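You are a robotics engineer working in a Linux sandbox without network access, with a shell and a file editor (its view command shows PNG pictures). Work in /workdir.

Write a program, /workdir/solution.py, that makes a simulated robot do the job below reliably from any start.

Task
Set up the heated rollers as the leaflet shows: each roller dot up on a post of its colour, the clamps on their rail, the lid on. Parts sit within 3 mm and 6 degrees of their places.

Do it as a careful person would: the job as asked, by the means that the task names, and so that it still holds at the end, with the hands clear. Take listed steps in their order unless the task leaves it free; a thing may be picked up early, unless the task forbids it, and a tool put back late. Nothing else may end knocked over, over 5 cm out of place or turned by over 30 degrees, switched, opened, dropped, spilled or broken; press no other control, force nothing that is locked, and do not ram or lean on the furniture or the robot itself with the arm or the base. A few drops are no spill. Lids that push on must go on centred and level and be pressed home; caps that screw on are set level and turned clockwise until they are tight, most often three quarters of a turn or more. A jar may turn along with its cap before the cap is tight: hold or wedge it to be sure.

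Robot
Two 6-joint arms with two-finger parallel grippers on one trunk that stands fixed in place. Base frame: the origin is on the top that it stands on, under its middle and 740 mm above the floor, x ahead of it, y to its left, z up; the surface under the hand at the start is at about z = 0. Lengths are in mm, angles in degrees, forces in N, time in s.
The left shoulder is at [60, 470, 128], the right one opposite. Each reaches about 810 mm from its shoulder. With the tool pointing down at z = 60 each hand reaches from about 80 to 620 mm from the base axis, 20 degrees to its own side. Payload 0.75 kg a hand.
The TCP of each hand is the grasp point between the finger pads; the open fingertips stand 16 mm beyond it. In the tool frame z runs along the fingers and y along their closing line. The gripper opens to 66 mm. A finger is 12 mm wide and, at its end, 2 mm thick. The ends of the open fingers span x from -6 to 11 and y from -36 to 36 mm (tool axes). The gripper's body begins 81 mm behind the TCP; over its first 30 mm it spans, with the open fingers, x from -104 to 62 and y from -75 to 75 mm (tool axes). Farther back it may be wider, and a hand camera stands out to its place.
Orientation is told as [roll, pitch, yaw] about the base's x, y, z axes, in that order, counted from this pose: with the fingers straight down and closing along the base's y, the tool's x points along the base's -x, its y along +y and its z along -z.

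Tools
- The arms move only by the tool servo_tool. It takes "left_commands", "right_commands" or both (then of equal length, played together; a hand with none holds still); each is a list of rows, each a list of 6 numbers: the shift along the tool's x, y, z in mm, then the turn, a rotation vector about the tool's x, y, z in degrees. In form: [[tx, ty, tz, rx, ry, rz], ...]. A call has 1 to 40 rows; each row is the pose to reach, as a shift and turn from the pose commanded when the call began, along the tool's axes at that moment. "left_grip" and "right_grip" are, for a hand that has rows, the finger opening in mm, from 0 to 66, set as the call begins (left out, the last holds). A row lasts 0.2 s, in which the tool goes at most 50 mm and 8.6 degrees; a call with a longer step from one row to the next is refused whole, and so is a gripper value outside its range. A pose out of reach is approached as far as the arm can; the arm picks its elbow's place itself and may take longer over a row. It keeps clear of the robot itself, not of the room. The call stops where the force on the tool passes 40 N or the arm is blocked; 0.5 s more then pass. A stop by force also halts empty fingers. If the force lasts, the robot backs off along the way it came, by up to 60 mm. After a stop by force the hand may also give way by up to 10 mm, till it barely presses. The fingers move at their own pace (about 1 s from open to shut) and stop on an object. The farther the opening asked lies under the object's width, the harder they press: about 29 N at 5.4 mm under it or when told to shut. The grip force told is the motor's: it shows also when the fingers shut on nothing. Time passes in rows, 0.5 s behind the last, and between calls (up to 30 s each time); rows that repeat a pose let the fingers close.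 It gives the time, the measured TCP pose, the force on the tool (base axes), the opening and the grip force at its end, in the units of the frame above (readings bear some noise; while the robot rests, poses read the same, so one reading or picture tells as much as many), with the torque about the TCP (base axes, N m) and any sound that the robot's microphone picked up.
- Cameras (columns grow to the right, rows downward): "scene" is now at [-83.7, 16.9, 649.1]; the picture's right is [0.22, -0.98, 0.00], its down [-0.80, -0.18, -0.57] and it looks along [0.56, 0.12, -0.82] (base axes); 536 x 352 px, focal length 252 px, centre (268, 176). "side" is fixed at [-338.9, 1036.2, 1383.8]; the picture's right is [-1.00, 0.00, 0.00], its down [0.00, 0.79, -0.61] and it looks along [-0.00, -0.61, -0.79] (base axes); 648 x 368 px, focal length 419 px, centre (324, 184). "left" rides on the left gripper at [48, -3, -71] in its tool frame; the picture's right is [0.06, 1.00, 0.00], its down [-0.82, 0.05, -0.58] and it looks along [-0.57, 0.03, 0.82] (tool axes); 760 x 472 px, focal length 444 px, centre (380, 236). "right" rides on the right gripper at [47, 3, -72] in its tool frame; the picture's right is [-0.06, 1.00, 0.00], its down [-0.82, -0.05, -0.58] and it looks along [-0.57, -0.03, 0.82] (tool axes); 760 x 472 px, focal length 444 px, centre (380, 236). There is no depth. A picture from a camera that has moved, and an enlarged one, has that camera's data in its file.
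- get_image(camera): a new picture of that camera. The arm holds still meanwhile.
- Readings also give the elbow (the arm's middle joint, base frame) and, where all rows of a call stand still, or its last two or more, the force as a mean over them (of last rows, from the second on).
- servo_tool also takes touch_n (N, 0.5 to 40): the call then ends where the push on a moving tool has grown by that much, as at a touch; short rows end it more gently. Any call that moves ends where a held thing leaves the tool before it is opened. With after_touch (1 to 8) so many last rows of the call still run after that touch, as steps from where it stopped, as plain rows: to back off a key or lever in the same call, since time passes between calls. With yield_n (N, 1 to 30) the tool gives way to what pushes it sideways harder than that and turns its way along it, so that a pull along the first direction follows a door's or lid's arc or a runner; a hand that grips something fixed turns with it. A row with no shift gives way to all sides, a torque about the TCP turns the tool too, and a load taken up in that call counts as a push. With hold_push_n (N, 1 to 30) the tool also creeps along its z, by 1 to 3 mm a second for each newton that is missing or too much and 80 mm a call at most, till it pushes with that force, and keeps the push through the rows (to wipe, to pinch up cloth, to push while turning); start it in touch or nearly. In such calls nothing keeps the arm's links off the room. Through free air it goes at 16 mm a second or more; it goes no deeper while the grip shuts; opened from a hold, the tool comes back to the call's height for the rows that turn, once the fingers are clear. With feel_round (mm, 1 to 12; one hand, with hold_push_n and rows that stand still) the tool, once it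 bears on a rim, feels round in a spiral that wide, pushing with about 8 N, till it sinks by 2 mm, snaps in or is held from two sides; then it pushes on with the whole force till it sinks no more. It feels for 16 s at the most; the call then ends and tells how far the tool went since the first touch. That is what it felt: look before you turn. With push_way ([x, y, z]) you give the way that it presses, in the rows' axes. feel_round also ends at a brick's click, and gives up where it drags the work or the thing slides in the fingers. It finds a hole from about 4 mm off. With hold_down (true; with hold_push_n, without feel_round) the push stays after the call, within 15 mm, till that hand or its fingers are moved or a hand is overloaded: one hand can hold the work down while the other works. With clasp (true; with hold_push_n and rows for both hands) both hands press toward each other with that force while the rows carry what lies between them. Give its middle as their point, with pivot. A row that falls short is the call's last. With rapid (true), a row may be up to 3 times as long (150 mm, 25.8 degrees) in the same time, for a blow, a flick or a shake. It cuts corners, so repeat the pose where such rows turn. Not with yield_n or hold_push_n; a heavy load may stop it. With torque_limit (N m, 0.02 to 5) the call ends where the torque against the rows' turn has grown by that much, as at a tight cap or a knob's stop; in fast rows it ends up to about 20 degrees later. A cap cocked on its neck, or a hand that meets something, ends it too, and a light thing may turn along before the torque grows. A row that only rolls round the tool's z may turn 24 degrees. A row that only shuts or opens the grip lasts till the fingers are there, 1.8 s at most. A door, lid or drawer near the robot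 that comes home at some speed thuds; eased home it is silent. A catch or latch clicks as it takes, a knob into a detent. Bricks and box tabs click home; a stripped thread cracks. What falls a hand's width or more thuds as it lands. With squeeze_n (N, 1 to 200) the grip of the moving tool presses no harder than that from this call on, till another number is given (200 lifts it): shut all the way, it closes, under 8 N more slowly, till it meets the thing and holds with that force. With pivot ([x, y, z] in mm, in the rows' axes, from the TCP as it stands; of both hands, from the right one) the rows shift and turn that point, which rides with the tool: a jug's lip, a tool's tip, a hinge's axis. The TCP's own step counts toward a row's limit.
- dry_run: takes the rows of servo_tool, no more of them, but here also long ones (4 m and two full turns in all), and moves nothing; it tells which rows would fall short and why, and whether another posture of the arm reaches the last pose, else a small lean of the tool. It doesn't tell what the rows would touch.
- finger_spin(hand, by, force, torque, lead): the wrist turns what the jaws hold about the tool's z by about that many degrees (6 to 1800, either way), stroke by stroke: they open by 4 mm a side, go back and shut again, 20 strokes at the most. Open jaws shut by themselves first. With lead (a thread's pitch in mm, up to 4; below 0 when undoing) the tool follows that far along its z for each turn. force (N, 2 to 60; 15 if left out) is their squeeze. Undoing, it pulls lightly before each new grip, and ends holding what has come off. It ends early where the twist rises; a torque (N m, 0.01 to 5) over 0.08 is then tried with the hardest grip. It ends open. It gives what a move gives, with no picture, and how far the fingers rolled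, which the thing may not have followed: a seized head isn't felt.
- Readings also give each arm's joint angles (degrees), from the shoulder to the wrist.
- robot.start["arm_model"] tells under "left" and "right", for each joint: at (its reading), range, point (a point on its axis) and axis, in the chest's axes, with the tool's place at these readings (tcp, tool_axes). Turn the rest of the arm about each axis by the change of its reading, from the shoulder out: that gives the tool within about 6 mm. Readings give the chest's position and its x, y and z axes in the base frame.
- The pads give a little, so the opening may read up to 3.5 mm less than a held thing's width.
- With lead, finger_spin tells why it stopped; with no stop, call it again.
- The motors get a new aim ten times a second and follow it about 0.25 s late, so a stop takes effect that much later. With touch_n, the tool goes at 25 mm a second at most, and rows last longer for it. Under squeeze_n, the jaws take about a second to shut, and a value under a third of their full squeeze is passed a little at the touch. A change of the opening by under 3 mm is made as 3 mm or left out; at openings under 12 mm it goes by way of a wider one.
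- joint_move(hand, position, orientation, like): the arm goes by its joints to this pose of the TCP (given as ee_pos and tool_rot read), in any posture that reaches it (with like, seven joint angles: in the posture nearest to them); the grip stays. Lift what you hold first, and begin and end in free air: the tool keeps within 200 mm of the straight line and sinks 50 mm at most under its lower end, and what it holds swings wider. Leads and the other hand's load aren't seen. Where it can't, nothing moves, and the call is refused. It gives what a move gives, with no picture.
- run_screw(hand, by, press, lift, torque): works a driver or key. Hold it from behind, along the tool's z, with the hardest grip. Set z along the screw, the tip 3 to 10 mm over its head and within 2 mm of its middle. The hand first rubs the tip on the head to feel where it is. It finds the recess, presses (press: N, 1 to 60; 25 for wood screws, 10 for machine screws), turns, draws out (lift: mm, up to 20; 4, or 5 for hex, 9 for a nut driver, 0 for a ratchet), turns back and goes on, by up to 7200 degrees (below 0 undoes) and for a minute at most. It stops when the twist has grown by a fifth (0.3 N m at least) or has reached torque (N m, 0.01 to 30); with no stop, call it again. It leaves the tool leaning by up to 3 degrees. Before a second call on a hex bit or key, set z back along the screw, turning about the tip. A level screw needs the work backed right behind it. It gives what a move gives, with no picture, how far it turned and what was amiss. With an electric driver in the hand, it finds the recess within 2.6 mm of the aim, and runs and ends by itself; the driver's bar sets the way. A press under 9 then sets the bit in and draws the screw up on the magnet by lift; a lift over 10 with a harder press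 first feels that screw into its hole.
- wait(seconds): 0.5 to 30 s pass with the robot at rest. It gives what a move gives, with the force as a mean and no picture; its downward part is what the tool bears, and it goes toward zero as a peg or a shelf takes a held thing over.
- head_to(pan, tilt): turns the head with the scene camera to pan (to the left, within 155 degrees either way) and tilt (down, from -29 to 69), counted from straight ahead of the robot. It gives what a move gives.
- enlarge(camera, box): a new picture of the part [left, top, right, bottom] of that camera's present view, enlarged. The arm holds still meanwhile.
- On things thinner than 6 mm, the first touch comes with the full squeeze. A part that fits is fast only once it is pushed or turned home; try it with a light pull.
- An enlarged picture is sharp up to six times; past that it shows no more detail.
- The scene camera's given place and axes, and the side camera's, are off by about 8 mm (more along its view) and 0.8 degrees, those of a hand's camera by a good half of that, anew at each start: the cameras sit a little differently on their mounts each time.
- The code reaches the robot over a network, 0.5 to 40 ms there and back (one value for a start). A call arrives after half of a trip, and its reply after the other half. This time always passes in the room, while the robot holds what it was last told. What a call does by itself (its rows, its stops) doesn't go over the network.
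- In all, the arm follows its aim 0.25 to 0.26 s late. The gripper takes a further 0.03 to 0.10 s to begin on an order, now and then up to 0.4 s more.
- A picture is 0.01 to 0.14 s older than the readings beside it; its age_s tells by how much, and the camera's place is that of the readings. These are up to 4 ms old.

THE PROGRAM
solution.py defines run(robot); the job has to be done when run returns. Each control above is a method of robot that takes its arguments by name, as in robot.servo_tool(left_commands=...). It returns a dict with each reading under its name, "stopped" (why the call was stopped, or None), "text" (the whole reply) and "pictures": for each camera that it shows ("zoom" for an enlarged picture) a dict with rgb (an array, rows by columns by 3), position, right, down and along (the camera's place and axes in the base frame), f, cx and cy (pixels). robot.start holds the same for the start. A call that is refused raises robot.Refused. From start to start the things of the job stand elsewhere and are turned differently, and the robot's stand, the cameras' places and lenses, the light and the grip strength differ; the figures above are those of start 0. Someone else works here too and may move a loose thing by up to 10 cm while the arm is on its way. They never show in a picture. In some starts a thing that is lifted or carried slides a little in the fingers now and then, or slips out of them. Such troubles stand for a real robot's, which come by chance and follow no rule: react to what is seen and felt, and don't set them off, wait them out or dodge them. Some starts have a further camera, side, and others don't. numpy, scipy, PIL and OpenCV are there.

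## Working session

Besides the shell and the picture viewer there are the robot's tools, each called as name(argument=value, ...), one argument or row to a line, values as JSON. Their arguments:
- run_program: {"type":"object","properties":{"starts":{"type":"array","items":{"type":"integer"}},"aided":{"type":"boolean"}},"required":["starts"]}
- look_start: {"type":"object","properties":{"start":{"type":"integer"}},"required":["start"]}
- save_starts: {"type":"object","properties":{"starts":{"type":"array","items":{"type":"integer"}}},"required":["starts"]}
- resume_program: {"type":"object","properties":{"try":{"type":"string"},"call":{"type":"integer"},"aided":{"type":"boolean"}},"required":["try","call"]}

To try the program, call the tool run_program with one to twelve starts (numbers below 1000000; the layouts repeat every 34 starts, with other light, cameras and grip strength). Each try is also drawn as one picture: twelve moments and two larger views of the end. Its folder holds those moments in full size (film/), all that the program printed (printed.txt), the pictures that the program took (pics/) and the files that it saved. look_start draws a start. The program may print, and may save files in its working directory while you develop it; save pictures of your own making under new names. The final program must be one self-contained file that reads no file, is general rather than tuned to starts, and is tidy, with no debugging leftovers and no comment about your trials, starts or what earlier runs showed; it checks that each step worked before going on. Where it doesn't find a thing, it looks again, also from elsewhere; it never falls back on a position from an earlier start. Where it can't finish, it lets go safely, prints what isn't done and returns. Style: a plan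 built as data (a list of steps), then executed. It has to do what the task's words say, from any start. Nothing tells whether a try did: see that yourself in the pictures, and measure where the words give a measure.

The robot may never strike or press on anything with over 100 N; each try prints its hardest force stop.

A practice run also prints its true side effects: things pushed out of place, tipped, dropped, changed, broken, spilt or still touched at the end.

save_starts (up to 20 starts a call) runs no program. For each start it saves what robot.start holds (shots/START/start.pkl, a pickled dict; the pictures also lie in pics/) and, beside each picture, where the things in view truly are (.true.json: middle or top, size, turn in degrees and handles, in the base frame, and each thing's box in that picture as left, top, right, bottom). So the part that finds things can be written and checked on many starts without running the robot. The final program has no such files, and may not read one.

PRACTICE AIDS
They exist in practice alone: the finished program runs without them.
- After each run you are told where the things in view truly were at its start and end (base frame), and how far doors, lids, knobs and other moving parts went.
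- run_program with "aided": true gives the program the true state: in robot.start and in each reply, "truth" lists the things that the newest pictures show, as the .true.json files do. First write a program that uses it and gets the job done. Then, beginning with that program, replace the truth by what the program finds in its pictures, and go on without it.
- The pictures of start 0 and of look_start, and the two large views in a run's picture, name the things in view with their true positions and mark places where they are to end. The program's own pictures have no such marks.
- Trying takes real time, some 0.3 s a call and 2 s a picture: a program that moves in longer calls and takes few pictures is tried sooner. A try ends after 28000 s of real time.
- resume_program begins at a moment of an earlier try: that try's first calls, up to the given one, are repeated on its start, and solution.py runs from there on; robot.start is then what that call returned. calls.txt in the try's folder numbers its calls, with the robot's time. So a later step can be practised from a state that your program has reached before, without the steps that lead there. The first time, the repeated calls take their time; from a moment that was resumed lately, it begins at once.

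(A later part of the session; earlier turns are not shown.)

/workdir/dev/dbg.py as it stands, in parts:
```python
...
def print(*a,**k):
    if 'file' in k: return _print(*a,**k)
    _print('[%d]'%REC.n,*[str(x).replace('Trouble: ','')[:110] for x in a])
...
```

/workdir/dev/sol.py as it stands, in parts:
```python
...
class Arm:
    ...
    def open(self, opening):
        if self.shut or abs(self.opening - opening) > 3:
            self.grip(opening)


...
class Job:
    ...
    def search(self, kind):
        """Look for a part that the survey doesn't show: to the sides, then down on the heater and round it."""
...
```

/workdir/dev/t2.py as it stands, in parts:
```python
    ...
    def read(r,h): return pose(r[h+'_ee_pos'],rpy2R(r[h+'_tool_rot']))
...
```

View /workdir/dev/g.png

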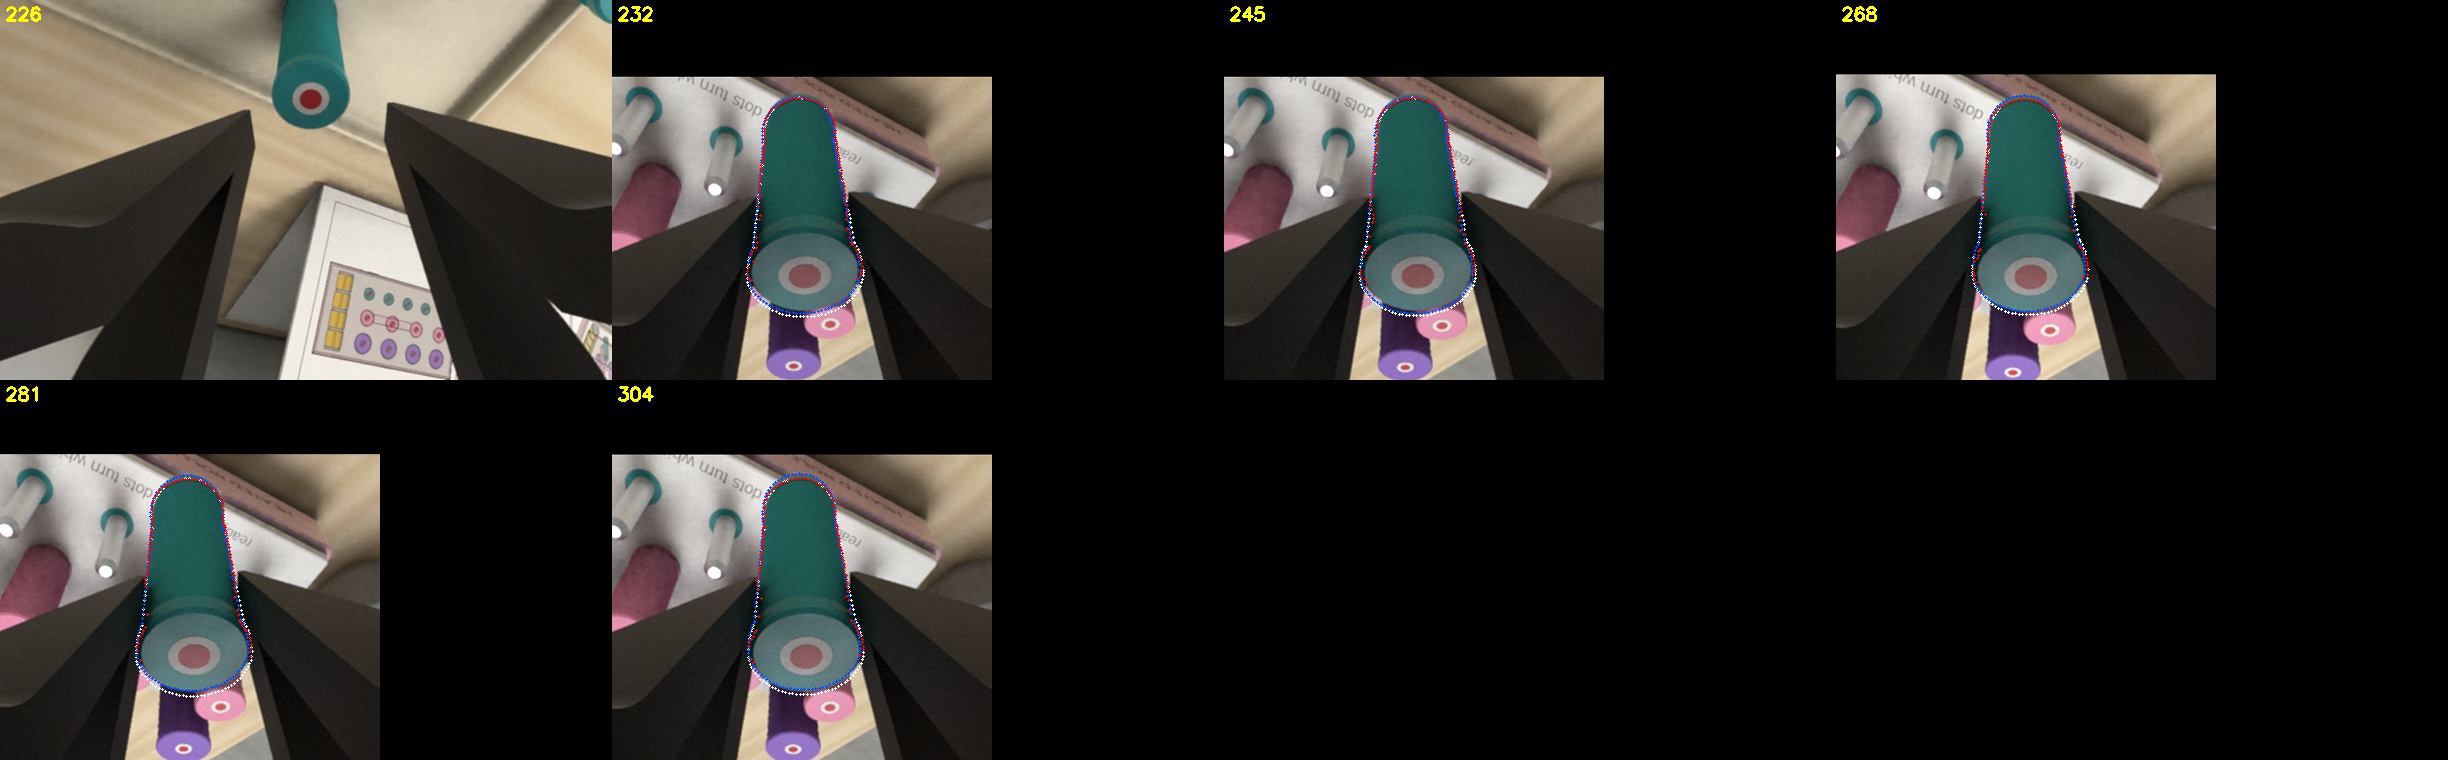

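```bash
cd /workdir; cat src/50_plan.py
```

```text
# ---------------------------------------------------------------- grasps, routes and viewpoints

LIFT = 80.
CLEAR_Z = 135.  # above all that stands on the table or the heater
ELBOW_ROOM = 68.
RELAY_COST = 7.
GAP = 6.  # between an open finger and the thing

# The gripper behind its fingers as balls: x, y, z in the tool frame and the radius.
BODY = np.array([(x, y, -98, 22) for x in (-10, 10) for y in (-58, -20, 20, 58)]
                + [(54, 0, -80, 15), (-80, -8, -120, 31), (-80, 8, -120, 31), (-40, 0, -120, 31),
                   (0, 0, -150, 42), (0, 0, -200, 52)], float)

# Ways round obstacles, the cheapest first: cost, how far up and ahead, and the share of the way spent getting there.
DETOURS = sorted((up / 40 + abs(ahead) / 30 + wait, up, ahead, wait)
                 for up in (0, 25, 50, 90, 140) for ahead in (-120, -80, -40, 0, 40, 80) for wait in (0, 0.15))


@dataclass
class Grasp:
    """A way to hold a thing: the tool's pose in the thing's frame, the width between the pads, and a rating."""
    G: np.ndarray
    width: float
    cost: float = 0.
    gap: float = GAP

    def least_opening(self):
        return max(self.width - 6, 1)

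    def wide_opening(self):
        return self.width + 2 * self.gap


@dataclass
class Held:
    """A part in a hand, which took it with the tool at origin; tries counts the attempts to put it somewhere."""
    kind: str
    grasp: Grasp
    origin: np.ndarray
    tries: int = 0


def grasps(kind):
    def grasp(height, yaw, lean, width, cost=0., pad=10., frame=np.eye(4)):
        return Grasp(frame @ tool_pose(height * UP, yaw * DEG, lean * DEG) @ pose((-2.8, 0, -pad)), width,
                     cost + (lean / 35) ** 2, 2 * GAP if kind == 'lid' else GAP)

    if kind == 'lid':
        return [grasp(BAR_Z, 0, lean, 2 * BAR_HALF[1], pad=7.) for lean in range(-25, 56, 5)]
    if kind == 'clamp':
        return ([grasp(29 + 5 * abs(np.sin(lean * DEG)), 90, lean, 3., pad=16.5) for lean in range(-50, 51, 10)]
                + [grasp(20, 0, 0, 26., 4., frame=pose(MIDDLES[kind], ry(roll * DEG)) @ pose(-MIDDLES[kind]))
                   for roll in (-65, -50, 50, 65)])
    width = 2 * ROLLER_RADIUS[kind]
    return ([grasp(ROLLER_HEIGHT - depth, 0, lean, width, (depth - 13) / 10, frame=end)
             for end in (np.eye(4), END_OVER_END) for depth in (13, 26)
             for lean in (-60, -45, -30, -15, 0, 10, 20, 30, 40, 50, 60, 70)]
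            + [grasp(ROLLER_HEIGHT - 16, 0, lean, width, pad - 12, pad) for lean in (-60, -45) for pad in (15, 18, 21)])


def lift(kind, poses):
    """The shift by which a part at these poses is raised to be carried; the wide lid goes over all else."""
    return np.where(kind == 'lid', CLEAR_Z - poses[..., 2, 3:], LIFT) * UP


def alike_turns(kind):
    """The turns that leave a thing as it was."""
    return pose(R=rz(np.arange(0, 360, 15 if kind in ROLLER_RADIUS else 180) * DEG))


def hand_balls(opening):
    fingers = np.concatenate([finger_shape(opening, side) for side in (1, -1)])
    return np.r_[np.c_[fingers, np.zeros(len(fingers))], BODY]


def load_points(held):
    """Points all over a held thing, in the tool frame."""
    box = np.concatenate(SHAPES[held.kind])
    low, high = box.min(0), box.max(0)
    points = corners(*[np.linspace(a, b, int((b - a) / 22) + 2) for a, b in zip(low[:2], high[:2])], (0, high[2] / 2))
    return apply(inv(held.grasp.G), points)


def clearance(tools, balls, solids):
    """For each tool pose, the least distance from the balls that ride on the tool to the solids."""
    points = apply(tools, balls[:, :3]).astype(np.float32)
    least = np.full(len(tools), 60.)
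    reach = np.linalg.norm(balls[:, :3], axis=1).max() + 60
    for T, half, radius in solids:
        back = inv(T).astype(np.float32)
        near = np.flatnonzero((np.abs(apply(back, tools[:, :3, 3])) < np.add(half, reach)).all(1))
        core = np.float32([half[0] - radius, half[1] - radius, half[2]])
        out = np.abs(points[near] @ back[:3, :3].T + back[:3, 3]) - core
        side = np.hypot(np.maximum(out[..., 0], 0), np.maximum(out[..., 1], 0)) - radius
        side += np.minimum(np.maximum(out[..., 0], out[..., 1]), 0)
        gap = np.hypot(np.maximum(side, 0), np.maximum(out[..., 2], 0)) + np.minimum(np.maximum(side, out[..., 2]), 0)
        least[near] = np.minimum(least[near], (gap - balls[:, 3]).min(1, initial=60))
    return least


def overhang(arm, q):
    """How far the elbow swings out beyond what is safe beside the table, where a wall may stand."""
    waist, tilt = q[..., 0], q[..., 1]
    return arm.side * UPPER_ARM * np.sin(tilt) * np.sin(waist) + 25 * np.cos(waist) - ELBOW_ROOM


def strain(arm, tools):
    """How awkward these tool poses are for an arm; infinite where it can't take them."""
    q = arm.joints(tools) / DEG
    waist, _, fold, roll, pitch, spin = np.moveaxis(q, -1, 0)
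    margin = np.minimum(q - arm.limits[:, 0] / DEG, arm.limits[:, 1] / DEG - q).min(-1)
    possible = ((margin > 4) & (fold > 32) & (pitch > 14) & (np.abs(roll) < 120) & (np.abs(waist) < 125)
                & (overhang(arm, q * DEG) < 0))
    cost = ((np.maximum(55 - fold, 0) / 20) ** 2 + (np.maximum(14 - margin, 0) / 10) ** 2
            + (np.maximum(30 - pitch, 0) / 15) ** 2 + (roll / 70) ** 2 + (spin / 130) ** 2)
    return np.where(possible, cost, np.inf)


def crowding(cost, tools, balls, solids, wanted, least):
    """The cost of tool poses, raised where their clearance is under the wanted one, infinite under the least."""
    possible = np.isfinite(cost)
    room = clearance(tools[possible], balls, solids)
    cost = cost.copy()
    cost[possible] += np.where(room < least, np.inf, 5 * (np.maximum(wanted - room, 0) / (wanted - least)) ** 2)
    return cost


def resemble(tools, tool):
    return ((np.linalg.norm(tools[..., :3, 3] - tool[:3, 3], axis=-1) < 25)
            & ((tools[..., :3, :3] * tool[:3, :3]).sum((-1, -2)) > 1 + 2 * np.cos(24 * DEG)))


class Planner:
    """Chooses which hand takes which part how, by way of the table where no one grasp suits both ends."""

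    def __init__(self, world):
        self.world, self.failures = world, []

    def holds(self, arm, kind, poses, grasp, solids, looks=()):
        """For things at these poses, the least cost of a grasp and the tool's pose for it."""
        tools = poses[:, None] @ alike_turns(kind) @ grasp.G
        roll = np.arcsin(np.abs(tools[..., 2, 1]).clip(0, 1)) / DEG
        steep = (tools[..., 2, 2] < -0.3) & (roll < 32)
        cost = np.full(tools.shape[:2], np.inf)
        if steep.any():
            raised = shifted(tools, lift(kind, poses)[:, None])
            cost[steep] = (strain(arm, tools[steep]) + strain(arm, raised[steep]) / 3
                           + (roll[steep] / 10) ** 2 + 4 * (1 + tools[steep][:, 2, 2]))
            seated = poses[:, 2, 3, None] > DECK_Z - 1
            cost += seated * (np.maximum(angle_between(tools[..., :3, 2], -UP) - 25, 0) / 7) ** 2
            for failed in self.failures:
                cost += 3 * resemble(tools, failed)
            if looks:
                cost += 3 * len(looks) * ~(resemble(tools, looks[-1][1]) & (arm is looks[-1][0]))
            balls = hand_balls(grasp.wide_opening())
            cost = crowding(cost, tools, balls, solids, 7., -1.5)
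            near = np.linalg.norm(tools[..., :2, 3] - arm.chain.shoulder[:2], axis=-1) < 240
            cost[near] = crowding(cost[near], arm.chain.forward(arm.joints(tools[near])), balls, arm.keep_out, 5., 0.5)
        return cost.min(1), tools[np.arange(len(poses)), cost.argmin(1)]

    def stops(self, kind, solids):
        """Poses on bare spots of the table that are clear of everything, spread out."""
        spots = np.array(self.world.spots).reshape(-1, 3)
        spots = spots[clearance(pose(spots + 55 * UP), np.array([[0, 0, 0, 0], [0, 0, -5., 0]]), solids) > 44]
        chosen = []
        for spot in sorted(spots, key=lambda spot: abs(spot[1]) + abs(spot[0] - 200) / 3):
            if len(chosen) < 12 and all(np.linalg.norm(spot - other) > 45 for other in chosen):
                chosen.append(spot)
        upright, other = rests(kind)[:2]
        turns = [pose(R=rz(yaw * DEG)) for yaw in range(0, 360, 30)]
        ways = [upright] + [T @ other for T in turns] if kind in ROLLER_RADIUS else [T @ upright for T in turns[:6]]
        return np.array([shifted(T, spot) for spot in chosen for T in ways]).reshape(-1, 4, 4)

    def routes(self, place, solids, relays):
        """Where a part may be put next, and the cost that remains from each of those poses to the place."""
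        kind = place[0]
        goals = self.world.seat(place)[None]
        if not relays or kind == 'lid':
            return goals, np.zeros(1), self.table(kind, goals, solids)
        goals = np.r_[goals, self.stops(kind, solids)]
        table = self.table(kind, goals, solids)
        remaining = np.r_[0, np.full(len(goals) - 1, np.inf)]
        for _ in range(3):
            onward = (table + remaining).min(1, keepdims=True)
            remaining[1:] = (table + onward).min(0)[1:] + RELAY_COST + 3 * (goals[1:, 2, 2] < 0.9)
        return goals, remaining, table

    def ways(self, kind):
        return [(arm, grasp) for arm in self.world.arms for grasp in grasps(kind)]

    def table(self, kind, poses, solids):
        """The cost of holding a part at each of these poses, with a row for each way to hold it."""
        return np.array([self.holds(arm, kind, poses, grasp, solids)[0] + grasp.cost / 2
                         for arm, grasp in self.ways(kind)])

    def choose_pick(self, place, things, looks=()):
        """The thing, arm, grasp and tool pose with which the way to the place begins.

        looks are the (arm, tool pose) for which the thing has been looked at; ways unlike the last cost more.
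        """
        kind = place[0]
        ways = self.ways(kind)
        starts, tools = np.zeros((len(things), len(ways))), {}
        for i, thing in enumerate(things):
            solids = self.world.solids(thing)
            for k, (arm, grasp) in enumerate(ways):
                (cost,), (tools[i, k],) = self.holds(arm, kind, self.world.where(thing)[None], grasp, solids, looks)
                starts[i, k] = cost + grasp.cost / 2
        for relays in (False, True):
            _, remaining, table = self.routes(place, self.world.solids(things[0] if len(things) == 1 else None), relays)
            total = starts + (table + remaining).min(1)
            if total.min() < RELAY_COST + 3:
                break
        if not np.isfinite(total.min()):
            raise Trouble(f'no way is free from a {kind} part to its place')
        i, k = np.unravel_index(total.argmin(), total.shape)
        return things[i], *ways[k], tools[i, k]

    def choose_put(self, arm, place):
        """The pose to which the held part goes next, whether that is its place, and the tool's pose there."""
        solids = self.world.solids()
        for relays in (False, True):
            goals, remaining, _ = self.routes(place, solids, relays)
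            cost, tools = self.holds(arm, place[0], goals, arm.held.grasp, solids)
            total = cost + remaining
            if total.min() < RELAY_COST + 2:
                break
        if not np.isfinite(total.min()):
            raise Trouble(f'no way is free for the {place[0]} part in the hand')
        return total.argmin() == 0, tools[total.argmin()]

    def balls(self, arm, opening=None):
        balls = hand_balls(arm.opening if opening is None else opening)
        return np.r_[balls, np.pad(load_points(arm.held), ((0, 0), (0, 1)))] if arm.held else balls

    def sight(self, arm, tools, points, opening=None):
        """For each tool pose, how many of the points its camera would show."""
        fingers = [finger_shape(arm.opening if opening is None else opening, side) for side in (1, -1)]
        hidden = arm.lens.silhouette(fingers, np.eye(4), 18)
        if arm.held:
            hidden |= arm.lens.silhouette(SHAPES[arm.held.kind], inv(arm.held.grasp.G), 12)
        pixels = arm.lens.project(apply(inv(tools), points))
        column, row = np.moveaxis(np.clip(pixels, 0, arm.lens.size - 1).astype(int), -1, 0)
        return (arm.lens.shows(pixels, 42) & (hidden[row, column] == 0)).sum(-1)

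    def viewpoint(self, arm, tool, points, needed, opening=None):
        """A pose near a working pose that shows so many of the points."""
        offsets = corners((-70, -35, 0, 25, 50, 80, 115), (-35, 0, 35), (50, 65, 80, 100, 125, 150))
        toward_camera = unit(np.cross(tool[:3, 1], -UP))
        tools = shifted(tool, offsets @ np.array([toward_camera, np.cross(UP, toward_camera), UP]))
        cost = (strain(arm, tools) + np.linalg.norm(offsets * (1.2, 2, 1), axis=1) / 40
                + 12 * (1 - np.minimum(self.sight(arm, tools, points, opening) / needed, 1)) ** 1.5)
        balls, solids = self.balls(arm, opening), self.world.solids()
        cost = crowding(cost, tools, balls, solids, 22., 8.)
        if not np.isfinite(cost.min()):
            raise Trouble('there is no room to look at the work')
        return tools[cost.argmin()]

    def vantage(self, arm, point, distances, rating):
        """A pose from which the camera looks at a point; rating adds its own cost to each candidate."""
        yaw, lean, distance = corners(np.arange(0, 360, 15) * DEG, np.arange(-30, 61, 10) * DEG, distances).T
        tools = tool_pose(np.zeros((len(yaw), 3)), yaw, lean)
        ahead = arm.mount[:3, 3] + distance[:, None] * [-np.sin(18 * DEG), 0, np.cos(18 * DEG)]
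        tools = shifted(tools, point - (tools[:, :3, :3] @ ahead[..., None])[..., 0])
        cost = crowding(strain(arm, tools) + rating(tools), tools, self.balls(arm), self.world.solids(), 55., 35.)
        if not np.isfinite(cost.min()):
            raise Trouble('there is no room to look from')
        return tools[cost.argmin()]

    def path(self, arm, goal):
        """A joint path to a tool pose, bent as far as needed to keep clear; the lid stays level."""
        part = np.linspace(0, 1, 41)[:, None]
        swell = np.minimum(np.minimum(part, 1 - part) / 0.2, 1)
        balls, solids = self.balls(arm), self.world.solids()
        with_lid = arm.held and arm.held.kind == 'lid'
        start, end = arm.q, arm.joints(goal)
        best, best_cost = None, 25. if with_lid else np.inf
        for cost, up, ahead, wait in DETOURS:
            if cost > best_cost:
                break
            path = start + np.clip((part - wait) / (1 - 2 * wait), 0, 1) * (end - start)
            tools = shifted(arm.tool(path), swell * (ahead, 0, up))
            if with_lid:
                R = arm.held.grasp.G[:3, :3]
                tools[:, :3, :3] = rz(heading(tools[:, :3, :3] @ R[0])) @ R
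                tools[:, 2, 3] = goal[2, 3] + up * swell[:, 0]
                path[1:] = arm.joints(tools[1:])
            else:
                path[:, :3] = arm.joints(tools)[:, :3]
            tools = arm.tool(path)
            room = clearance(tools, balls, solids)
            from_ends = np.linalg.norm(tools[:, None, :3, 3] - tools[[0, -1], :3, 3], axis=-1)
            wanted = np.minimum((room[[0, -1]] - 2 + from_ends / 6).min(1), 28)
            past_limits = np.maximum(arm.limits[:, 0] - path, path - arm.limits[:, 1]).max() / DEG + 2
            cost += sum(max(excess, 0) for excess in ((wanted - room).max(), 3 * (overhang(arm, path).max() - 4),
                                                      20 * past_limits, 20 * (24 - path[:, 2].min() / DEG)))
            if cost < best_cost:
                best, best_cost = path, cost
        if best is None:
            raise Trouble('no way is free for the lid')
        return best
```

```bash
cd /workdir; cat src/40_world.py; cat dev/dbg.py
```

```text
# ---------------------------------------------------------------- what stands where

WORK_AREA = corners((50, 510), (-460, 290), (0, 70))
HEATER_SHAPE = [corners(*[(-half, half) for half in HEATER_HALF], (0, DECK_Z))]
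BOXES = {'clamp': [(12.5, (14.5, 13, 12.5)), (32, (1.5, 10, 6))],
         'lid': [(LID_HEIGHT / 2, (*LID_HALF, LID_HEIGHT / 2)), (BAR_Z - 8, (*BAR_HALF[:2], 14))]}


@dataclass(eq=False)
class Thing:
    """A part at the pose T, or in its place on the heater.  sure is False while a roller's ends may be mixed up."""
    kind: str
    T: np.ndarray
    place: tuple = None
    sure: bool = True


class World:
    """What is known of the heater and the parts.

    The belief holds the errors of the arms and cameras, the heater's pose and the dot of each standing roller,
    which is counted in the heater's frame once the roller is in its place.
    """

    def __init__(self, robot):
        self.robot, self.belief = robot, Belief()
        self.arms = [Arm(robot, name, self.belief) for name in ('right', 'left')]
        self.belief.put('scene', np.zeros(6), SCENE_SIGMA)
        self.things, self.spots, self.refuted, self.leaflet_x = [], [], [], 500.

    def heater(self, values=None):
        x, y, yaw = (values or self.belief)['heater']
        return flat(x, y, yaw * DEG)

    def seat(self, place):
        kind, x, y = place
        return self.heater() @ flat(x, y, 0, LEDGE_Z if kind == 'lid' else DECK_Z)

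    def filled(self, place):
        return any(thing.place == place for thing in self.things)

    def loose(self, kind):
        """The loose things of a kind; if any are astray on the heater, only those, as they may be in the way."""
        things = [thing for thing in self.things if thing.kind == kind and not thing.place]
        return [thing for thing in things if self.floor(thing.T[:3, 3]) > FLOOR_Z] or things

    def where(self, thing):
        if thing in self.belief:
            return pose(self.landmark(thing) - ROLLER_HEIGHT * UP)
        return self.seat(thing.place) if thing.place else thing.T

    def floor(self, point):
        """The height of what lies under a point."""
        return DECK_Z if (np.abs(apply(inv(self.heater()), point)[:2]) < HEATER_HALF).all() else FLOOR_Z

    def add(self, kind, T, place=None, sure=True):
        thing = Thing(kind, T, place, sure)
        self.things.append(thing)
        if kind in ROLLER_RADIUS and place:
            self.belief.put(thing, (*place[1:], DECK_Z + ROLLER_HEIGHT), (1.5, 1.5, 0.3))
        elif kind in ROLLER_RADIUS and sure and T[2, 2] > 0.98:
            self.belief.put(thing, apply(T, ROLLER_HEIGHT * UP), (20, 20, 2.5))
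        return thing

    def remove(self, thing):
        self.things.remove(thing)
        self.belief.drop(thing)

    # Landmarks are the rings of the free posts and the dots of the standing rollers.

    def landmarks(self, on_heater):
        dots = [thing for thing in self.things if thing in self.belief and bool(thing.place) == on_heater]
        return dots + [post for post in POSTS if on_heater and not self.filled(post)]

    def landmark(self, owner, values=None):
        if owner in POSTS:
            return apply(self.heater(values), (*owner[1:], DECK_Z))
        dot = (values or self.belief)[owner]
        return apply(self.heater(values), dot) if owner.place else dot

    def points(self, on_heater):
        return np.array([self.landmark(owner) for owner in self.landmarks(on_heater)]).reshape(-1, 3)

    def match(self, view, marks, on_heater, gate):
        """The marks that belong to known landmarks, by their owners."""
        owners = self.landmarks(on_heater)
        if not owners or not marks:
            return {}
        points = np.array([self.landmark(owner) for owner in owners])
        seen = np.array([[complex(*view.on_level(mark.pixel, point[2])[:2]) for point in points] for mark in marks])
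        alike = np.array([[mark.colour == owner[0] and mark.ring if owner in POSTS else
                           mark.colour == owner.kind and 0.7 < mark.radius / view.scale(point) / DOT_RADIUS < 1.4
                           for owner, point in zip(owners, points)] for mark in marks])
        pairs = match_points(seen, points[:, 0] + 1j * points[:, 1], alike, gate, max(4., gate / 5))
        return {owners[j]: marks[i] for i, j in pairs}

    def register(self, view, sensor, camera, found, limit=np.inf):
        """Correct the belief and the view's camera by the marks found, if they fit within limit pixels.

        camera gives the camera's pose for the sensor's errors.  The marks that were used are returned.
        """
        self.belief.put('jitter', np.zeros(6), np.multiply(JITTER_SIGMA, 0.2 if sensor == 'scene' else 1))
        pixels = np.array([mark.pixel for mark in found.values()])

        def misses(values):
            points = [self.landmark(owner, values) for owner in found]
            return (view.project(points, nudge(camera(values[sensor]), values['jitter'])) - pixels) / PIXEL_SIGMA

        names = [sensor, 'jitter', 'heater'] + [owner for owner in found if owner not in POSTS]
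        used = found if found and self.belief.correct(names, misses, limit / PIXEL_SIGMA) else {}
        view.camera = nudge(camera(self.belief[sensor]), self.belief['jitter'])
        return used

    def view(self, arm):
        picture = arm.picture()
        view = View(picture, arm.camera(self.belief[arm.name]), arm.gain)
        view.black_out(arm.lens.silhouette([finger_shape(arm.opening, side) for side in (1, -1)], np.eye(4), 22) > 0)
        return view

    def look(self, arm):
        """A picture by an arm's camera, and the landmarks that it shows."""
        view = self.view(arm)
        marks = find_rings(view, self.belief['heater'], 170) + find_dots(view)
        gate = max(11., 50. / (1 + len(arm.views)))
        found = self.match(view, marks, True, gate)
        strays = [mark for mark in marks if mark.ring and all(mark is not other for other in found.values())]
        drift = np.median([np.linalg.norm(view.on_level(mark.pixel, point[2]) - point)
                           for owner, mark in found.items() for point in [self.landmark(owner)]] or [0])
        if len(found) < max(1 + (drift > 3.5) if arm.calibrated() else 4, 3 * len(strays)):
            found = {}
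        elif arm.calibrated() and drift > 3.5:
            self.belief.loosen('heater', (4, 4, 2))
        if found or arm.calibrated():
            found.update(self.match(view, marks, False, gate))
        found = self.register(view, arm.name, arm.camera, found, np.inf if arm.calibrated() else 0.6)
        if len(found) >= 4:
            arm.views.append(arm.tool())
        return view, found, marks

    def find_heater(self, view, marks):
        """Put the heater where its posts best explain the rings and dots."""
        marks = [mark for mark in marks if mark.colour]
        seen = np.array([complex(*view.on_level(mark.pixel, DECK_Z + ROLLER_HEIGHT * (not mark.ring))[:2])
                         for mark in marks])
        posts = np.array([complex(x, y) for _, x, y in POSTS])
        alike = np.array([[mark.colour == post[0] for post in POSTS] for mark in marks])
        best, best_score = None, 0
        for (i, j), (k, m) in itertools.combinations(np.argwhere(alike), 2):
            if abs(posts[j] - posts[m]) > 75 and abs(abs((seen[i] - seen[k]) / (posts[j] - posts[m])) - 1) < 0.05:
                spin = (seen[i] - seen[k]) / (posts[j] - posts[m])
                centre = seen[i] - spin * posts[j]
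                gap = np.where(alike, np.abs(seen[:, None] - centre - spin * posts), np.inf).min(0)
                score = np.maximum(1 - (gap / 5) ** 2, 0).sum()
                if score > best_score:
                    best, best_score = np.array([centre.real, centre.imag, np.angle(spin) / DEG]), score
        if best_score < 6:
            raise Trouble('the heater is not to be seen')
        if 'heater' not in self.belief or (np.abs(wrap(best - self.belief['heater'], 360)) > (2.5, 2.5, 1)).any():
            self.belief.put('heater', best, (30, 30, 5))

    def add_standing(self, view, marks):
        """Add the standing rollers whose dots are not yet accounted for."""
        for mark in marks:
            dots = [self.landmark(thing) for thing in self.things if thing in self.belief]
            known = any(np.linalg.norm(view.on_level(mark.pixel, dot[2]) - dot) < 9 for dot in dots)
            if known or mark.ring or not mark.colour:
                continue
            high = view.on_level(mark.pixel, DECK_Z + ROLLER_HEIGHT)
            posts = [post for post in POSTS if post[0] == mark.colour and not self.filled(post)
                     and np.linalg.norm((high - self.seat(post)[:3, 3])[:2]) < 4]
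            top = (DECK_Z if posts else self.floor(high)) + ROLLER_HEIGHT
            if stands_at(view, mark, top):
                self.add(mark.colour, pose(view.on_level(mark.pixel, top) - ROLLER_HEIGHT * UP), *posts)

    def shapes(self, without=None):
        return ([(SHAPES[thing.kind], self.where(thing)) for thing in self.things if thing is not without]
                + [(SHAPES[arm.held.kind], arm.tool() @ inv(arm.held.grasp.G)) for arm in self.arms if arm.held])

    def missing(self, kind):
        held = [arm.held.kind for arm in self.arms if arm.held]
        return [place[0] for place in PLACES].count(kind) - (held + [thing.kind for thing in self.things]).count(kind)

    def add_by_colour(self, view, kind):
        """Add the things of a kind that are still missing where patches of its colour have their shape."""
        if self.missing(kind) <= 0:
            return
        others = self.shapes() + [(HEATER_SHAPE, self.heater())] * (kind == 'lid')
        patches = view.mask(kind)
        for shape, T in others:
            patches &= 1 - view.silhouette(shape, T, 3)
        patches = cv2.morphologyEx(patches, cv2.MORPH_OPEN, np.ones((3, 3)))
        count, _, stats, centres = cv2.connectedComponentsWithStats(patches)
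        candidates = []
        for i in range(1, count):
            point = view.on_level(centres[i], FLOOR_Z + 20)
            large = stats[i, cv2.CC_STAT_AREA] / view.scale(point) ** 2 > (8000 if kind == 'lid' else 150)
            if large and -20 < point[0] < 560 and abs(point[1]) < 650:
                floor = 0. if kind == 'lid' else self.floor(view.on_level(centres[i], DECK_Z + 15))
                T, fit = recognise(view, kind, view.on_level(centres[i], floor + 20), floor, others)
                middle = apply(T, MIDDLES[kind])
                doubts = sum(np.linalg.norm(middle - spot) < 15 for spot in self.refuted)
                candidates.append((fit - 0.15 * doubts, T, middle))
        added = []
        for fit, T, middle in sorted(candidates, key=lambda candidate: -candidate[0]):
            if fit > 0.3 and self.missing(kind) > 0 and all(np.linalg.norm(middle - other) > 20 for other in added):
                if kind == 'lid':
                    small = view.crop(middle, 220, 260)
                    T, _ = fit_shape(small, kind, T, pose(middle), (6, 6, 0.5, 0.2, 0.2, 4), (6, 3))
                self.add(kind, T, sure=kind not in ROLLER_RADIUS)
                added.append(middle)

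    def refine(self, thing, view):
        """Measure a loose thing anew in a close view."""
        kind, middle = thing.kind, apply(thing.T, MIDDLES[thing.kind])
        if kind == 'lid':
            T, agree = fit_shape(view, kind, thing.T, pose(middle), (6, 6, 1, 0.3, 0.3, 4), (24, 12, 6, 3))
        else:
            others, floor = self.shapes(thing), self.floor(middle)
            guess, _ = recognise(view, kind, middle, floor, others)
            if kind in ROLLER_RADIUS and guess[:3, 2] @ thing.T[:3, 2] < 0:
                guess = guess @ END_OVER_END
            sigma = (8, 8, 8, 12, 12, 12) if floor > FLOOR_Z else (4, 4, 3 if kind == 'clamp' else 0.6, 5, 5, 10)
            T, agree = max((fit_shape(view, kind, start, pose(apply(start, MIDDLES[kind])), sigma, (10, 6, 3))
                            for start in (guess, thing.T)), key=lambda fit: fit[1])
            if cover(view, kind, T, others) < 0.5:
                agree = 0
        if agree < 30:
            self.refuted.append(middle)
            raise Trouble(f'a {kind} part is not where it was')
        if kind in ROLLER_RADIUS:
            thing.sure &= T[:3, 2] @ thing.T[:3, 2] > 0.8
        thing.T = T

    def sits_in(self, place, view):
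        """Whether a close view shows a clamp in that place."""
        kind, seat = place[0], self.seat(place)
        T, agree = fit_shape(view, kind, seat, seat, (2, 2, 0.2, 0.3, 0.3, 3), (6, 3))
        off = inv(seat) @ T
        return (agree >= 35 and cover(view, kind, T) > 0.55
                and np.linalg.norm(off[:3, 3]) < 2.8 and np.linalg.norm(turn_of(off)) < 5 * DEG)

    def find_spots(self, view):
        """Bare spots of the table, where a part can be set down to be taken anew."""
        heater = view.silhouette(HEATER_SHAPE, self.heater())
        self.spots = []
        for spot in corners(np.arange(110, 440, 25), np.arange(-300, 160, 25), [0]):
            pixels = view.project(spot + np.array([circle(radius) for radius in range(2, 32, 2)]))
            rgb = cv2.blur(view.sample(pixels), (3, 3))
            yellow = np.subtract(*chroma(rgb))
            if (view.shows(pixels).all() and not heater[tuple(pixels.astype(int).T[::-1])].any()
                    and 0.16 < yellow.min() and yellow.max() < 0.5 and rgb.sum(-1).min() > 0.7 * rgb.sum(-1).max()):
                self.spots.append(spot)

    def scene(self, area, pan=0, tilt=56):
        """A sharp view of an area by the scene camera, and that camera's pose as a function of its errors."""
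        self.robot.head_to(pan=pan, tilt=tilt)
        picture = scene_picture(self.robot, area)

        def camera(errors):
            return camera_pose(picture) @ nudge(np.eye(4), errors)

        return View(picture, camera(self.belief['scene']), white_balance(picture)), camera

    def take_stock(self, view, marks):
        self.add_standing(view, marks)
        for kind in (*ROLLER_RADIUS, 'clamp', 'lid'):
            self.add_by_colour(view, kind)

    def survey(self):
        """Find the heater and all loose things anew with the scene camera."""
        view, camera = self.scene(WORK_AREA)
        marks = find_rings(view, (290, 40), 300) + find_dots(view)
        for thing in [thing for thing in self.things if not thing.place]:
            self.remove(thing)
        self.find_heater(view, marks)
        self.register(view, 'scene', camera, self.match(view, marks, True, 15))
        self.take_stock(view, marks)
        self.register(view, 'scene', camera, self.match(view, marks, False, 5))
        self.find_spots(view)
        self.leaflet_x = max(self.leaflet_x, apply(self.heater(), HEATER_SHAPE[0])[:, 0].max() + 20)

    def solids(self, without=None):
        """All that a hand keeps clear of."""
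        solids = [(pose((300, 0, -100)), (900, 900, 100), 0),
                  (pose((self.leaflet_x, -30, 0), ry(17 * DEG)) @ pose((50, 0, 100)), (50, 280, 200), 0),
                  column(np.eye(4), 48, 0, 700), column(np.eye(4), 66, 0, 50)]
        solids += [column(flat(*arm.chain.shoulder[:2], 0), radius, 0, high) for arm in self.arms
                   for radius, high in ((108, 85), (66, 165))]
        if 'heater' in self.belief:
            solids += [(self.heater() @ pose(DECK_Z / 2 * UP), (*HEATER_HALF, DECK_Z / 2), 0),
                       (self.heater() @ pose((BAYS[0][1], 0, RAIL_Z - 9)), (14, 64, 9), 0)]
            solids += [column(self.seat(place), POST_RADIUS[place[0]], 0, POST_Z - DECK_Z)
                       for place in POSTS if not self.filled(place)]
        for thing in self.things:
            if thing is not without:
                T = self.where(thing)
                if thing.kind in ROLLER_RADIUS:
                    solids.append(column(T, ROLLER_RADIUS[thing.kind], 0, ROLLER_HEIGHT))
                else:
                    solids += [(T @ pose(middle * UP), half, 0) for middle, half in BOXES[thing.kind]]
        return solids


# ======== development wrapper
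import pickle, time, sys, traceback, os
np.set_printoptions(precision=1, suppress=True, linewidth=200)
LOG = open('trace.txt', 'w')
class Rec:
    def __init__(s, robot): s.r=robot; s.start=robot.start; s.Refused=robot.Refused; s.log=[]; s.n=0; s.last=robot.start
    def __getattr__(s,n):
        def f(**k):
            r=getattr(s.r,n)(**k); s.n+=1
            if 'time_s' in r: s.last=r
            s.log.append((n,k,dict(r,pictures={c:{a:b for a,b in p.items() if a!='rgb'} for c,p in r.get('pictures',{}).items()})))
            if 'sound' in r.get('text','').lower() or 'heard' in r.get('text','').lower(): say('SOUND',[l for l in r['text'].split('\n') if 'ound' in l or 'heard' in l])
            if 'leant' in r.get('text',''): say('LEANT',[l for l in r['text'].split('\n') if 'leant' in l]); print('LEANT')
            return r
        return f
REC=None; FITS=[]
def say(*a): print('[%d %.0fs]'%(REC.n,REC.last['time_s']),*a,file=LOG,flush=True)
def hook(owner,name,after=None,before=None):
    old=getattr(owner,name) if owner else globals()[name]
    def new(*a,**k):
        if before: before(*a,**k)
        r=old(*a,**k)
        if after: after(r,*a,**k)
        return r
    if owner: setattr(owner,name,new)
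    else: globals()[name]=new
def lean(T): return float(angle_between(T[:3,2],-UP))
hook(Arm,'glide',lambda r,a,*p,**k: say('   glide',a.name[0],'z%.0f'%p[-1][2,3],'miss',a.miss(p[-1]),'rot',turn_of(a.tool()@inv(p[-1]))/DEG,'F',np.array(REC.last[a.name+'_force'])))
hook(Arm,'grip',lambda r,a,o: say('   grip',o,'->',a.opening,REC.last[a.name+'_grasp_force']))
hook(Job,'travel',lambda r,j,a,g: say('  travel',a.name[0],g[:3,3],'lean %.0f'%lean(g),'q',np.round(a.q/DEG),'miss',a.miss(g)))
def _look(r,w,a):
    v,found,marks=r
    e=[np.linalg.norm(v.project(w.landmark(o))-m.pixel) for o,m in found.items()] or [0]
    say('  look',a.name[0],'marks',len(marks),'found',len(found),'heater',len(set(found)&set(w.landmarks(True))),'res %.1f/%.1f'%(np.median(e),max(e)),'jit',w.belief['jitter'],'H',w.belief['heater'])
hook(World,'look',_look)
def _fit(r,view,kind,T,frame,sigma,reaches=None):
    d=inv(frame)@r[0]@inv(T)@frame
    say('  fit',kind,'agree',r[1],'d',d[:3,3],turn_of(d)/DEG,'at',apply(r[0],MIDDLES[kind]))
    FITS.append((REC.n,kind,T,r[0],[(v.camera,v.f,v.centre,v.size) for v in [view]]))
QUIET=[False]
def _fit2(r,*a):
    if QUIET[0] is False: _fit(r,*a)
    else: QUIET[0].append((r,a))
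hook(None,'fit_shape',_fit2)
_mh=Job.measure_held
def _measure(j,arm):
    QUIET[0]=[]
    try: return _mh(j,arm)
    finally:
        fits,QUIET[0]=QUIET[0],False
        if fits:
            k=int(np.argmax([f[0][1]*(1.2 if i==0 else 1) for i,f in enumerate(fits)]))
            if k: say('  SLIP',SLIPS[k],'first',fits[0][0][1])
            _fit(fits[k][0],*fits[0][1])
Job.measure_held=_measure
hook(Arm,'feel',lambda r,a: say('   FEEL',[l[-22:] for l in REC.last['text'].split('\n') if 'first touch' in l],str(REC.last['stopped'])[30:90],a.tool()[:3,3],'F',np.array(REC.last[a.name+'_force'])))

hook(Planner,'choose_pick',lambda r,p,place,*a: say(' PICK',place,r[1].name[0],'at',p.world.where(r[0])[:3,3],'lean %.0f'%lean(r[3]),'w',r[2].width))
hook(Planner,'choose_put',lambda r,p,arm,place: say(' PUT',place,'home' if r[0] else 'table',r[1][:3,3],'lean %.0f'%lean(r[1])))
hook(World,'survey',lambda r,w,*a,**k: say('SURVEY H',w.belief['heater'],'missing',{k:w.missing(k) for k in SHAPES if w.missing(k)},'scene',w.belief['scene'],[(t.kind,t.T[:3,3]) for t in w.things if t not in w.belief and not t.place]))
_init=Trouble.__init__
def _tr(s,*a): say('TROUBLE',*a); _init(s,*a)
Trouble.__init__=_tr
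hook(None,'cover',lambda r,v,kind,*a: say('   cover %.2f'%r))
def _g(r,view,joint):
    rgb = cv2.blur(view.sample(view.project(joint[:, None] + np.arange(-5, 14, 0.5)[:, None] * UP)), (3, 1))
    pink = np.add(*chroma(rgb))
    beside = np.minimum(np.maximum.accumulate(pink, 1), np.maximum.accumulate(pink[:, ::-1], 1)[:, ::-1])
    say('  GAPES',r,np.where(rgb.max(-1).min(1) > 3,((beside - pink > 0.12) & (rgb.max(-1) > 40)).sum(1) / 2,-1)[::2],'depth %.2f'%np.median((beside-pink).max(1)))
def _p(path,p,arm,goal):
    room=clearance(arm.tool(path),p.balls(arm),p.world.solids())
    if room.min()<min(room[0]-3,room[-1]-3,15) or (arm.held and arm.held.kind=='lid'): say('  PATH room %.0f ends %.0f %.0f fold %.0f'%(room.min(),room[0],room[-1],path[:,2].min()/DEG))
hook(Planner,'path',_p)
hook(None,'gapes',_g)
hook(Arm,'relax',lambda r,a: say('   relax',a.tool()[:3,3],'F',np.array(REC.last[a.name+'_force'])))
_att=Job.attempt
def _attempt(j,action):
    def act():
        try: action()
        except Trouble: raise
        except Exception: traceback.print_exc(file=LOG); raise
    return _att(j,act)
Job.attempt=_attempt
_print=print
def print(*a,**k):
    if 'file' in k: return _print(*a,**k)
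    _print('[%d]'%REC.n,*[str(x).replace('Trouble: ','')[:110] for x in a])
_run=run
def run(robot):
    global REC
    REC=Rec(robot); t0=time.time()
    try: _run(REC)
    except Exception: traceback.print_exc(file=LOG); print('EXC',traceback.format_exc()[-120:])
    print('calls',REC.n,'sim %.0f real %.0f'%(REC.last['time_s'],time.time()-t0))
    pickle.dump((REC.log,FITS),open('log.pkl','wb')); LOG.close()
```

```bash
cd /workdir; ls runs | cut -d_ -f1 | sort | uniq -c | tail -12; cat > dev/cv.py <<'E'
import glob,re,sys,numpy as np
rows=[]
for f in sorted(glob.glob('/workdir/runs/0[23]*/trace.txt')):
    if f.split('/')[-2][:3]<'022': continue
    L=open(f).read().split('\n')
    for i,l in enumerate(L):
        m=re.search(r'\[(\d+) .*cover ([\d.]+)',l)
        if m and i and 'look' in L[i-1]:
            for j in range(i+1,min(i+4,len(L))):
                k=re.search(r'\[(\d+) .*fit (\w+) agree (\d+) (.*) at',L[j])
                if k and k[1]==m[1]:
                    rows.append((f.split('/')[-2],int(m[1]),k[2],float(m[2]),int(k[3]),'T' if 'TROUBLE' in L[i+1] else '',k[4]));break
for kind in ('teal','pink','purple','clamp'):
    R=[r for r in rows if r[2]==kind]
    print(kind,len(R),'cover',np.percentile([r[3] for r in R],[0,1,5,25,50]),'agree',np.percentile([r[4] for r in R],[0,1,5,25,50]))
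    for r in sorted(R,key=lambda r:r[3])[:16]: print('   ',r)
E
python dev/cv.py; grep -l "not seen in the hand" runs/0[23]*/printed.txt
```

```text
      2 017
      3 018
      5 019
      6 020
      8 021
      1 022
      1 023
      1 024
      8 025
     10 026
     12 029
     12 031
teal 428 cover [0.54 0.54 0.66 0.73 0.78] agree [ 68.    70.27 116.4  164.   186.  ]
    ('031_start72', 232, 'teal', 0.54, 72, 'T', 'd [-1.1  0.2  2. ] [ 0.3 -0.8 -0. ]')
    ('031_start72', 268, 'teal', 0.54, 68, 'T', 'd [-1.1  0.2  2. ] [ 0.  -1.5 -0. ]')
    ('031_start72', 281, 'teal', 0.54, 68, 'T', 'd [-0.9  0.3  2.4] [-0.  -1.1  0.1]')
    ('031_start72', 304, 'teal', 0.54, 68, 'T', 'd [-0.7  0.3  2.1] [-0.  -1.5 -0. ]')
    ('031_start72', 317, 'teal', 0.54, 70, 'T', 'd [-0.7  0.3  2.2] [-0.  -1.3 -0. ]')
    ('031_start72', 340, 'teal', 0.54, 70, 'T', 'd [-0.7  0.3  2.3] [-0.2 -1.  -0.1]')
    ('031_start72', 245, 'teal', 0.55, 71, 'T', 'd [-1.1  0.3  1.7] [ 0.2 -0.9 -0. ]')
    ('026_start47', 294, 'teal', 0.61, 156, '', 'd [ 0.8 -0.1 -3.4] [-0.  -0.5 -0. ]')
    ('025_start14', 249, 'teal', 0.62, 137, '', 'd [ 0.1 -0.1  0.4] [ 0.6 -0.6  0. ]')
    ('025_start14', 251, 'teal', 0.63, 131, '', 'd [ 0.  -0.   0.1] [ 0.  -0.1  0. ]')
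    ('026_start47', 296, 'teal', 0.63, 165, '', 'd [-0.1 -0.  -0.1] [-0.1  0.1 -0. ]')
    ('029_start34', 363, 'teal', 0.63, 160, '', 'd [-0.1 -0.1 -1. ] [-0.  -0.7 -0. ]')
    ('031_start78', 255, 'teal', 0.63, 72, '', 'd [ 0.4 -0.  -0.4] [0.  0.1 0. ]')
    ('025_start17', 288, 'teal', 0.64, 143, '', 'd [ 0.1 -0.1  0.8] [ 0.7 -1.  -0. ]')
    ('025_start19', 227, 'teal', 0.65, 130, '', 'd [ 0.1 -0.  -0.3] [0.  0.2 0.1]')
    ('025_start7', 350, 'teal', 0.65, 189, '', 'd [ 0.7 -0.3 -0. ] [-0.4 -1.1  0.1]')
pink 356 cover [0.85   0.8655 0.88   0.9    0.92  ] agree [ 98.   103.   131.25 212.   223.  ]
    ('025_start15', 124, 'pink', 0.85, 220, '', 'd [0. 0. 0.] [-0.   0.   0.1]')
    ('025_start15', 122, 'pink', 0.86, 222, '', 'd [ 0.1  0.3 -0.5] [-0.1  0.3  0.1]')
    ('025_start7', 250, 'pink', 0.86, 198, '', 'd [ 0.1 -0.2 -0.4] [0.4 0.1 0.1]')
    ('029_start41', 240, 'pink', 0.86, 209, '', 'd [ 0.3 -0.3 -2. ] [0.3 0.1 0. ]')
    ('025_start15', 133, 'pink', 0.87, 223, '', 'd [-0.   0.   0.3] [0.  3.5 0.2]')
    ('026_start42', 202, 'pink', 0.87, 199, '', 'd [-0.   0.   0.1] [ 0.  -0.1 -0. ]')
    ('026_start47', 201, 'pink', 0.87, 200, '', 'd [ 0. -0.  0.] [-0. -0.  0.]')
    ('025_start16', 165, 'pink', 0.88, 196, '', 'd [-0.1 -0.  -0. ] [-0.2  0.5  0. ]')
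    ('026_start37', 200, 'pink', 0.88, 232, '', 'd [-2.8  0.3 -3.1] [-0.4 -1.9 -0.1]')
    ('026_start37', 202, 'pink', 0.88, 230, '', 'd [-0.1 -0.1 -0.1] [-0.1  0.1 -0.1]')
    ('026_start42', 200, 'pink', 0.88, 199, '', 'd [ 0.1  0.2 -0.3] [0.1 0.2 0. ]')
    ('026_start43', 198, 'pink', 0.88, 197, '', 'd [ 0.1  0.2 -1.1] [ 0.6  0.3 -0.1]')
    ('026_start47', 161, 'pink', 0.88, 230, '', 'd [ 0.3 -0.2  0.2] [ 0.5  0.2 -0.1]')
    ('026_start47', 163, 'pink', 0.88, 231, '', 'd [-0. -0.  0.] [ 0.   0.1 -0.1]')
    ('026_start47', 199, 'pink', 0.88, 198, '', 'd [ 0.4 -0.1 -2.4] [-0.1  0.1 -0.1]')
    ('026_start52', 130, 'pink', 0.88, 213, '', 'd [-0.3  0.4 -0.3] [ 0.3  0.3 -0.2]')
purple 354 cover [0.82 0.84 0.85 0.87 0.89] agree [ 78.   104.06 125.95 214.25 229.  ]
    ('025_start14', 53, 'purple', 0.82, 225, '', 'd [0.3 0.  0.3] [-0.2  0.2 -0. ]')
    ('025_start14', 35, 'purple', 0.83, 227, '', 'd [0.3 0.  0.1] [-0.2  0.  -0.4]')
    ('029_start49', 49, 'purple', 0.83, 224, '', 'd [-0.1  0.1  0.1] [0. 0. 0.]')
    ('025_start14', 55, 'purple', 0.84, 214, '', 'd [ 0.   0.  -0.1] [-0.  -0.1 -0. ]')
    ('025_start15', 35, 'purple', 0.84, 229, '', 'd [-0.1  0.3  0.2] [0.1 0.2 0.1]')
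    ('026_start48', 58, 'purple', 0.84, 219, '', 'd [ 0.2  0.  -0.1] [-0.  -0.4  0.1]')
    ('025_start1', 49, 'purple', 0.85, 256, '', 'd [0.3 0.1 0.8] [ 0.3 -0.   0. ]')
    ('025_start14', 37, 'purple', 0.85, 221, '', 'd [ 0.1  0.  -0.1] [-0.   0.  -0.4]')
    ('025_start15', 60, 'purple', 0.85, 227, '', 'd [0.  0.  0.1] [-0.   0.1  0.1]')
    ('025_start16', 35, 'purple', 0.85, 235, '', 'd [0.3 0.1 0.5] [0.2 0.1 0.2]')
    ('025_start17', 33, 'purple', 0.85, 108, '', 'd [-0.5 -0.3  2.1] [0.3 0.7 0.1]')
    ('025_start7', 75, 'purple', 0.85, 236, '', 'd [ 0.6 -0.2 -3.3] [-0.1 -0.1  0.2]')
    ('026_start37', 54, 'purple', 0.85, 244, '', 'd [ 0.3 -0.2  0.2] [ 0.5 -0.  -0.2]')
    ('026_start42', 100, 'purple', 0.85, 210, '', 'd [ 0.3 -0.  -0.6] [-0.   0.4  0.2]')
    ('026_start48', 35, 'purple', 0.85, 224, '', 'd [-0.  -0.2  0.1] [0.1 0.2 0. ]')
    ('026_start48', 37, 'purple', 0.85, 223, '', 'd [0. 0. 0.] [-0. -0.  0.]')
clamp 430 cover [0.64 0.68 0.7  0.74 0.78] agree [ 40.    58.    72.45 108.   123.  ]
    ('026_start48', 303, 'clamp', 0.64, 134, '', 'd [-0.1 -0.3  2. ] [ 0.4 -8.7 -0.6]')
    ('031_start69', 358, 'clamp', 0.66, 126, '', 'd [ 0.2  0.2 -0.1] [-0.1  0.6  0.5]')
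    ('025_start7', 461, 'clamp', 0.67, 110, '', 'd [ 0.5 -0.4  0.9] [ 0.  -0.5  0.2]')
    ('026_start47', 326, 'clamp', 0.67, 108, '', 'd [-0.5  0.1  2.2] [-0.4 -0.1  0.2]')
    ('025_start15', 412, 'clamp', 0.68, 119, '', 'd [-0.5  0.2  1. ] [-0.1 -0.2 -0.2]')
    ('026_start45', 329, 'clamp', 0.68, 121, '', 'd [-0.5 -0.1  1.5] [ 0.  -0.3  0.2]')
    ('026_start47', 328, 'clamp', 0.68, 95, '', 'd [ 0.3  0.2 -0.5] [-0.3  0.1  0.4]')
    ('029_start40', 304, 'clamp', 0.68, 115, '', 'd [ 0.6 -0.1 -1.1] [-0.   2.7 -0.1]')
    ('031_start69', 340, 'clamp', 0.68, 124, '', 'd [-0.7 -0.2  0.4] [ 0.4 -0.2  0.1]')
    ('031_start74', 318, 'clamp', 0.68, 95, '', 'd [0.2 0.1 1.3] [-0.1  0.7 -0.2]')
    ('031_start77', 430, 'clamp', 0.68, 115, '', 'd [-0.3 -0.   1. ] [-0.1  0.   0.3]')
    ('025_start15', 333, 'clamp', 0.69, 115, '', 'd [-0.4  0.2 -0.6] [ 0.  -2.6 -0.1]')
    ('025_start15', 378, 'clamp', 0.69, 124, '', 'd [-0.8  0.3  2.1] [-0.4 -0.  -0.1]')
    ('031_start74', 284, 'clamp', 0.69, 117, '', 'd [-0.2 -0.1  1.3] [-0.  -0.6 -0.2]')
    ('031_start74', 286, 'clamp', 0.69, 102, '', 'd [ 0.4  0.2 -0.9] [-0.2  0.6  0.2]')
    ('031_start77', 300, 'clamp', 0.69, 128, '', 'd [0.2 0.1 0.6] [-0.5 -0.1  0.4]')
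runs/026_start47/printed.txt
runs/031_start72/printed.txt
```

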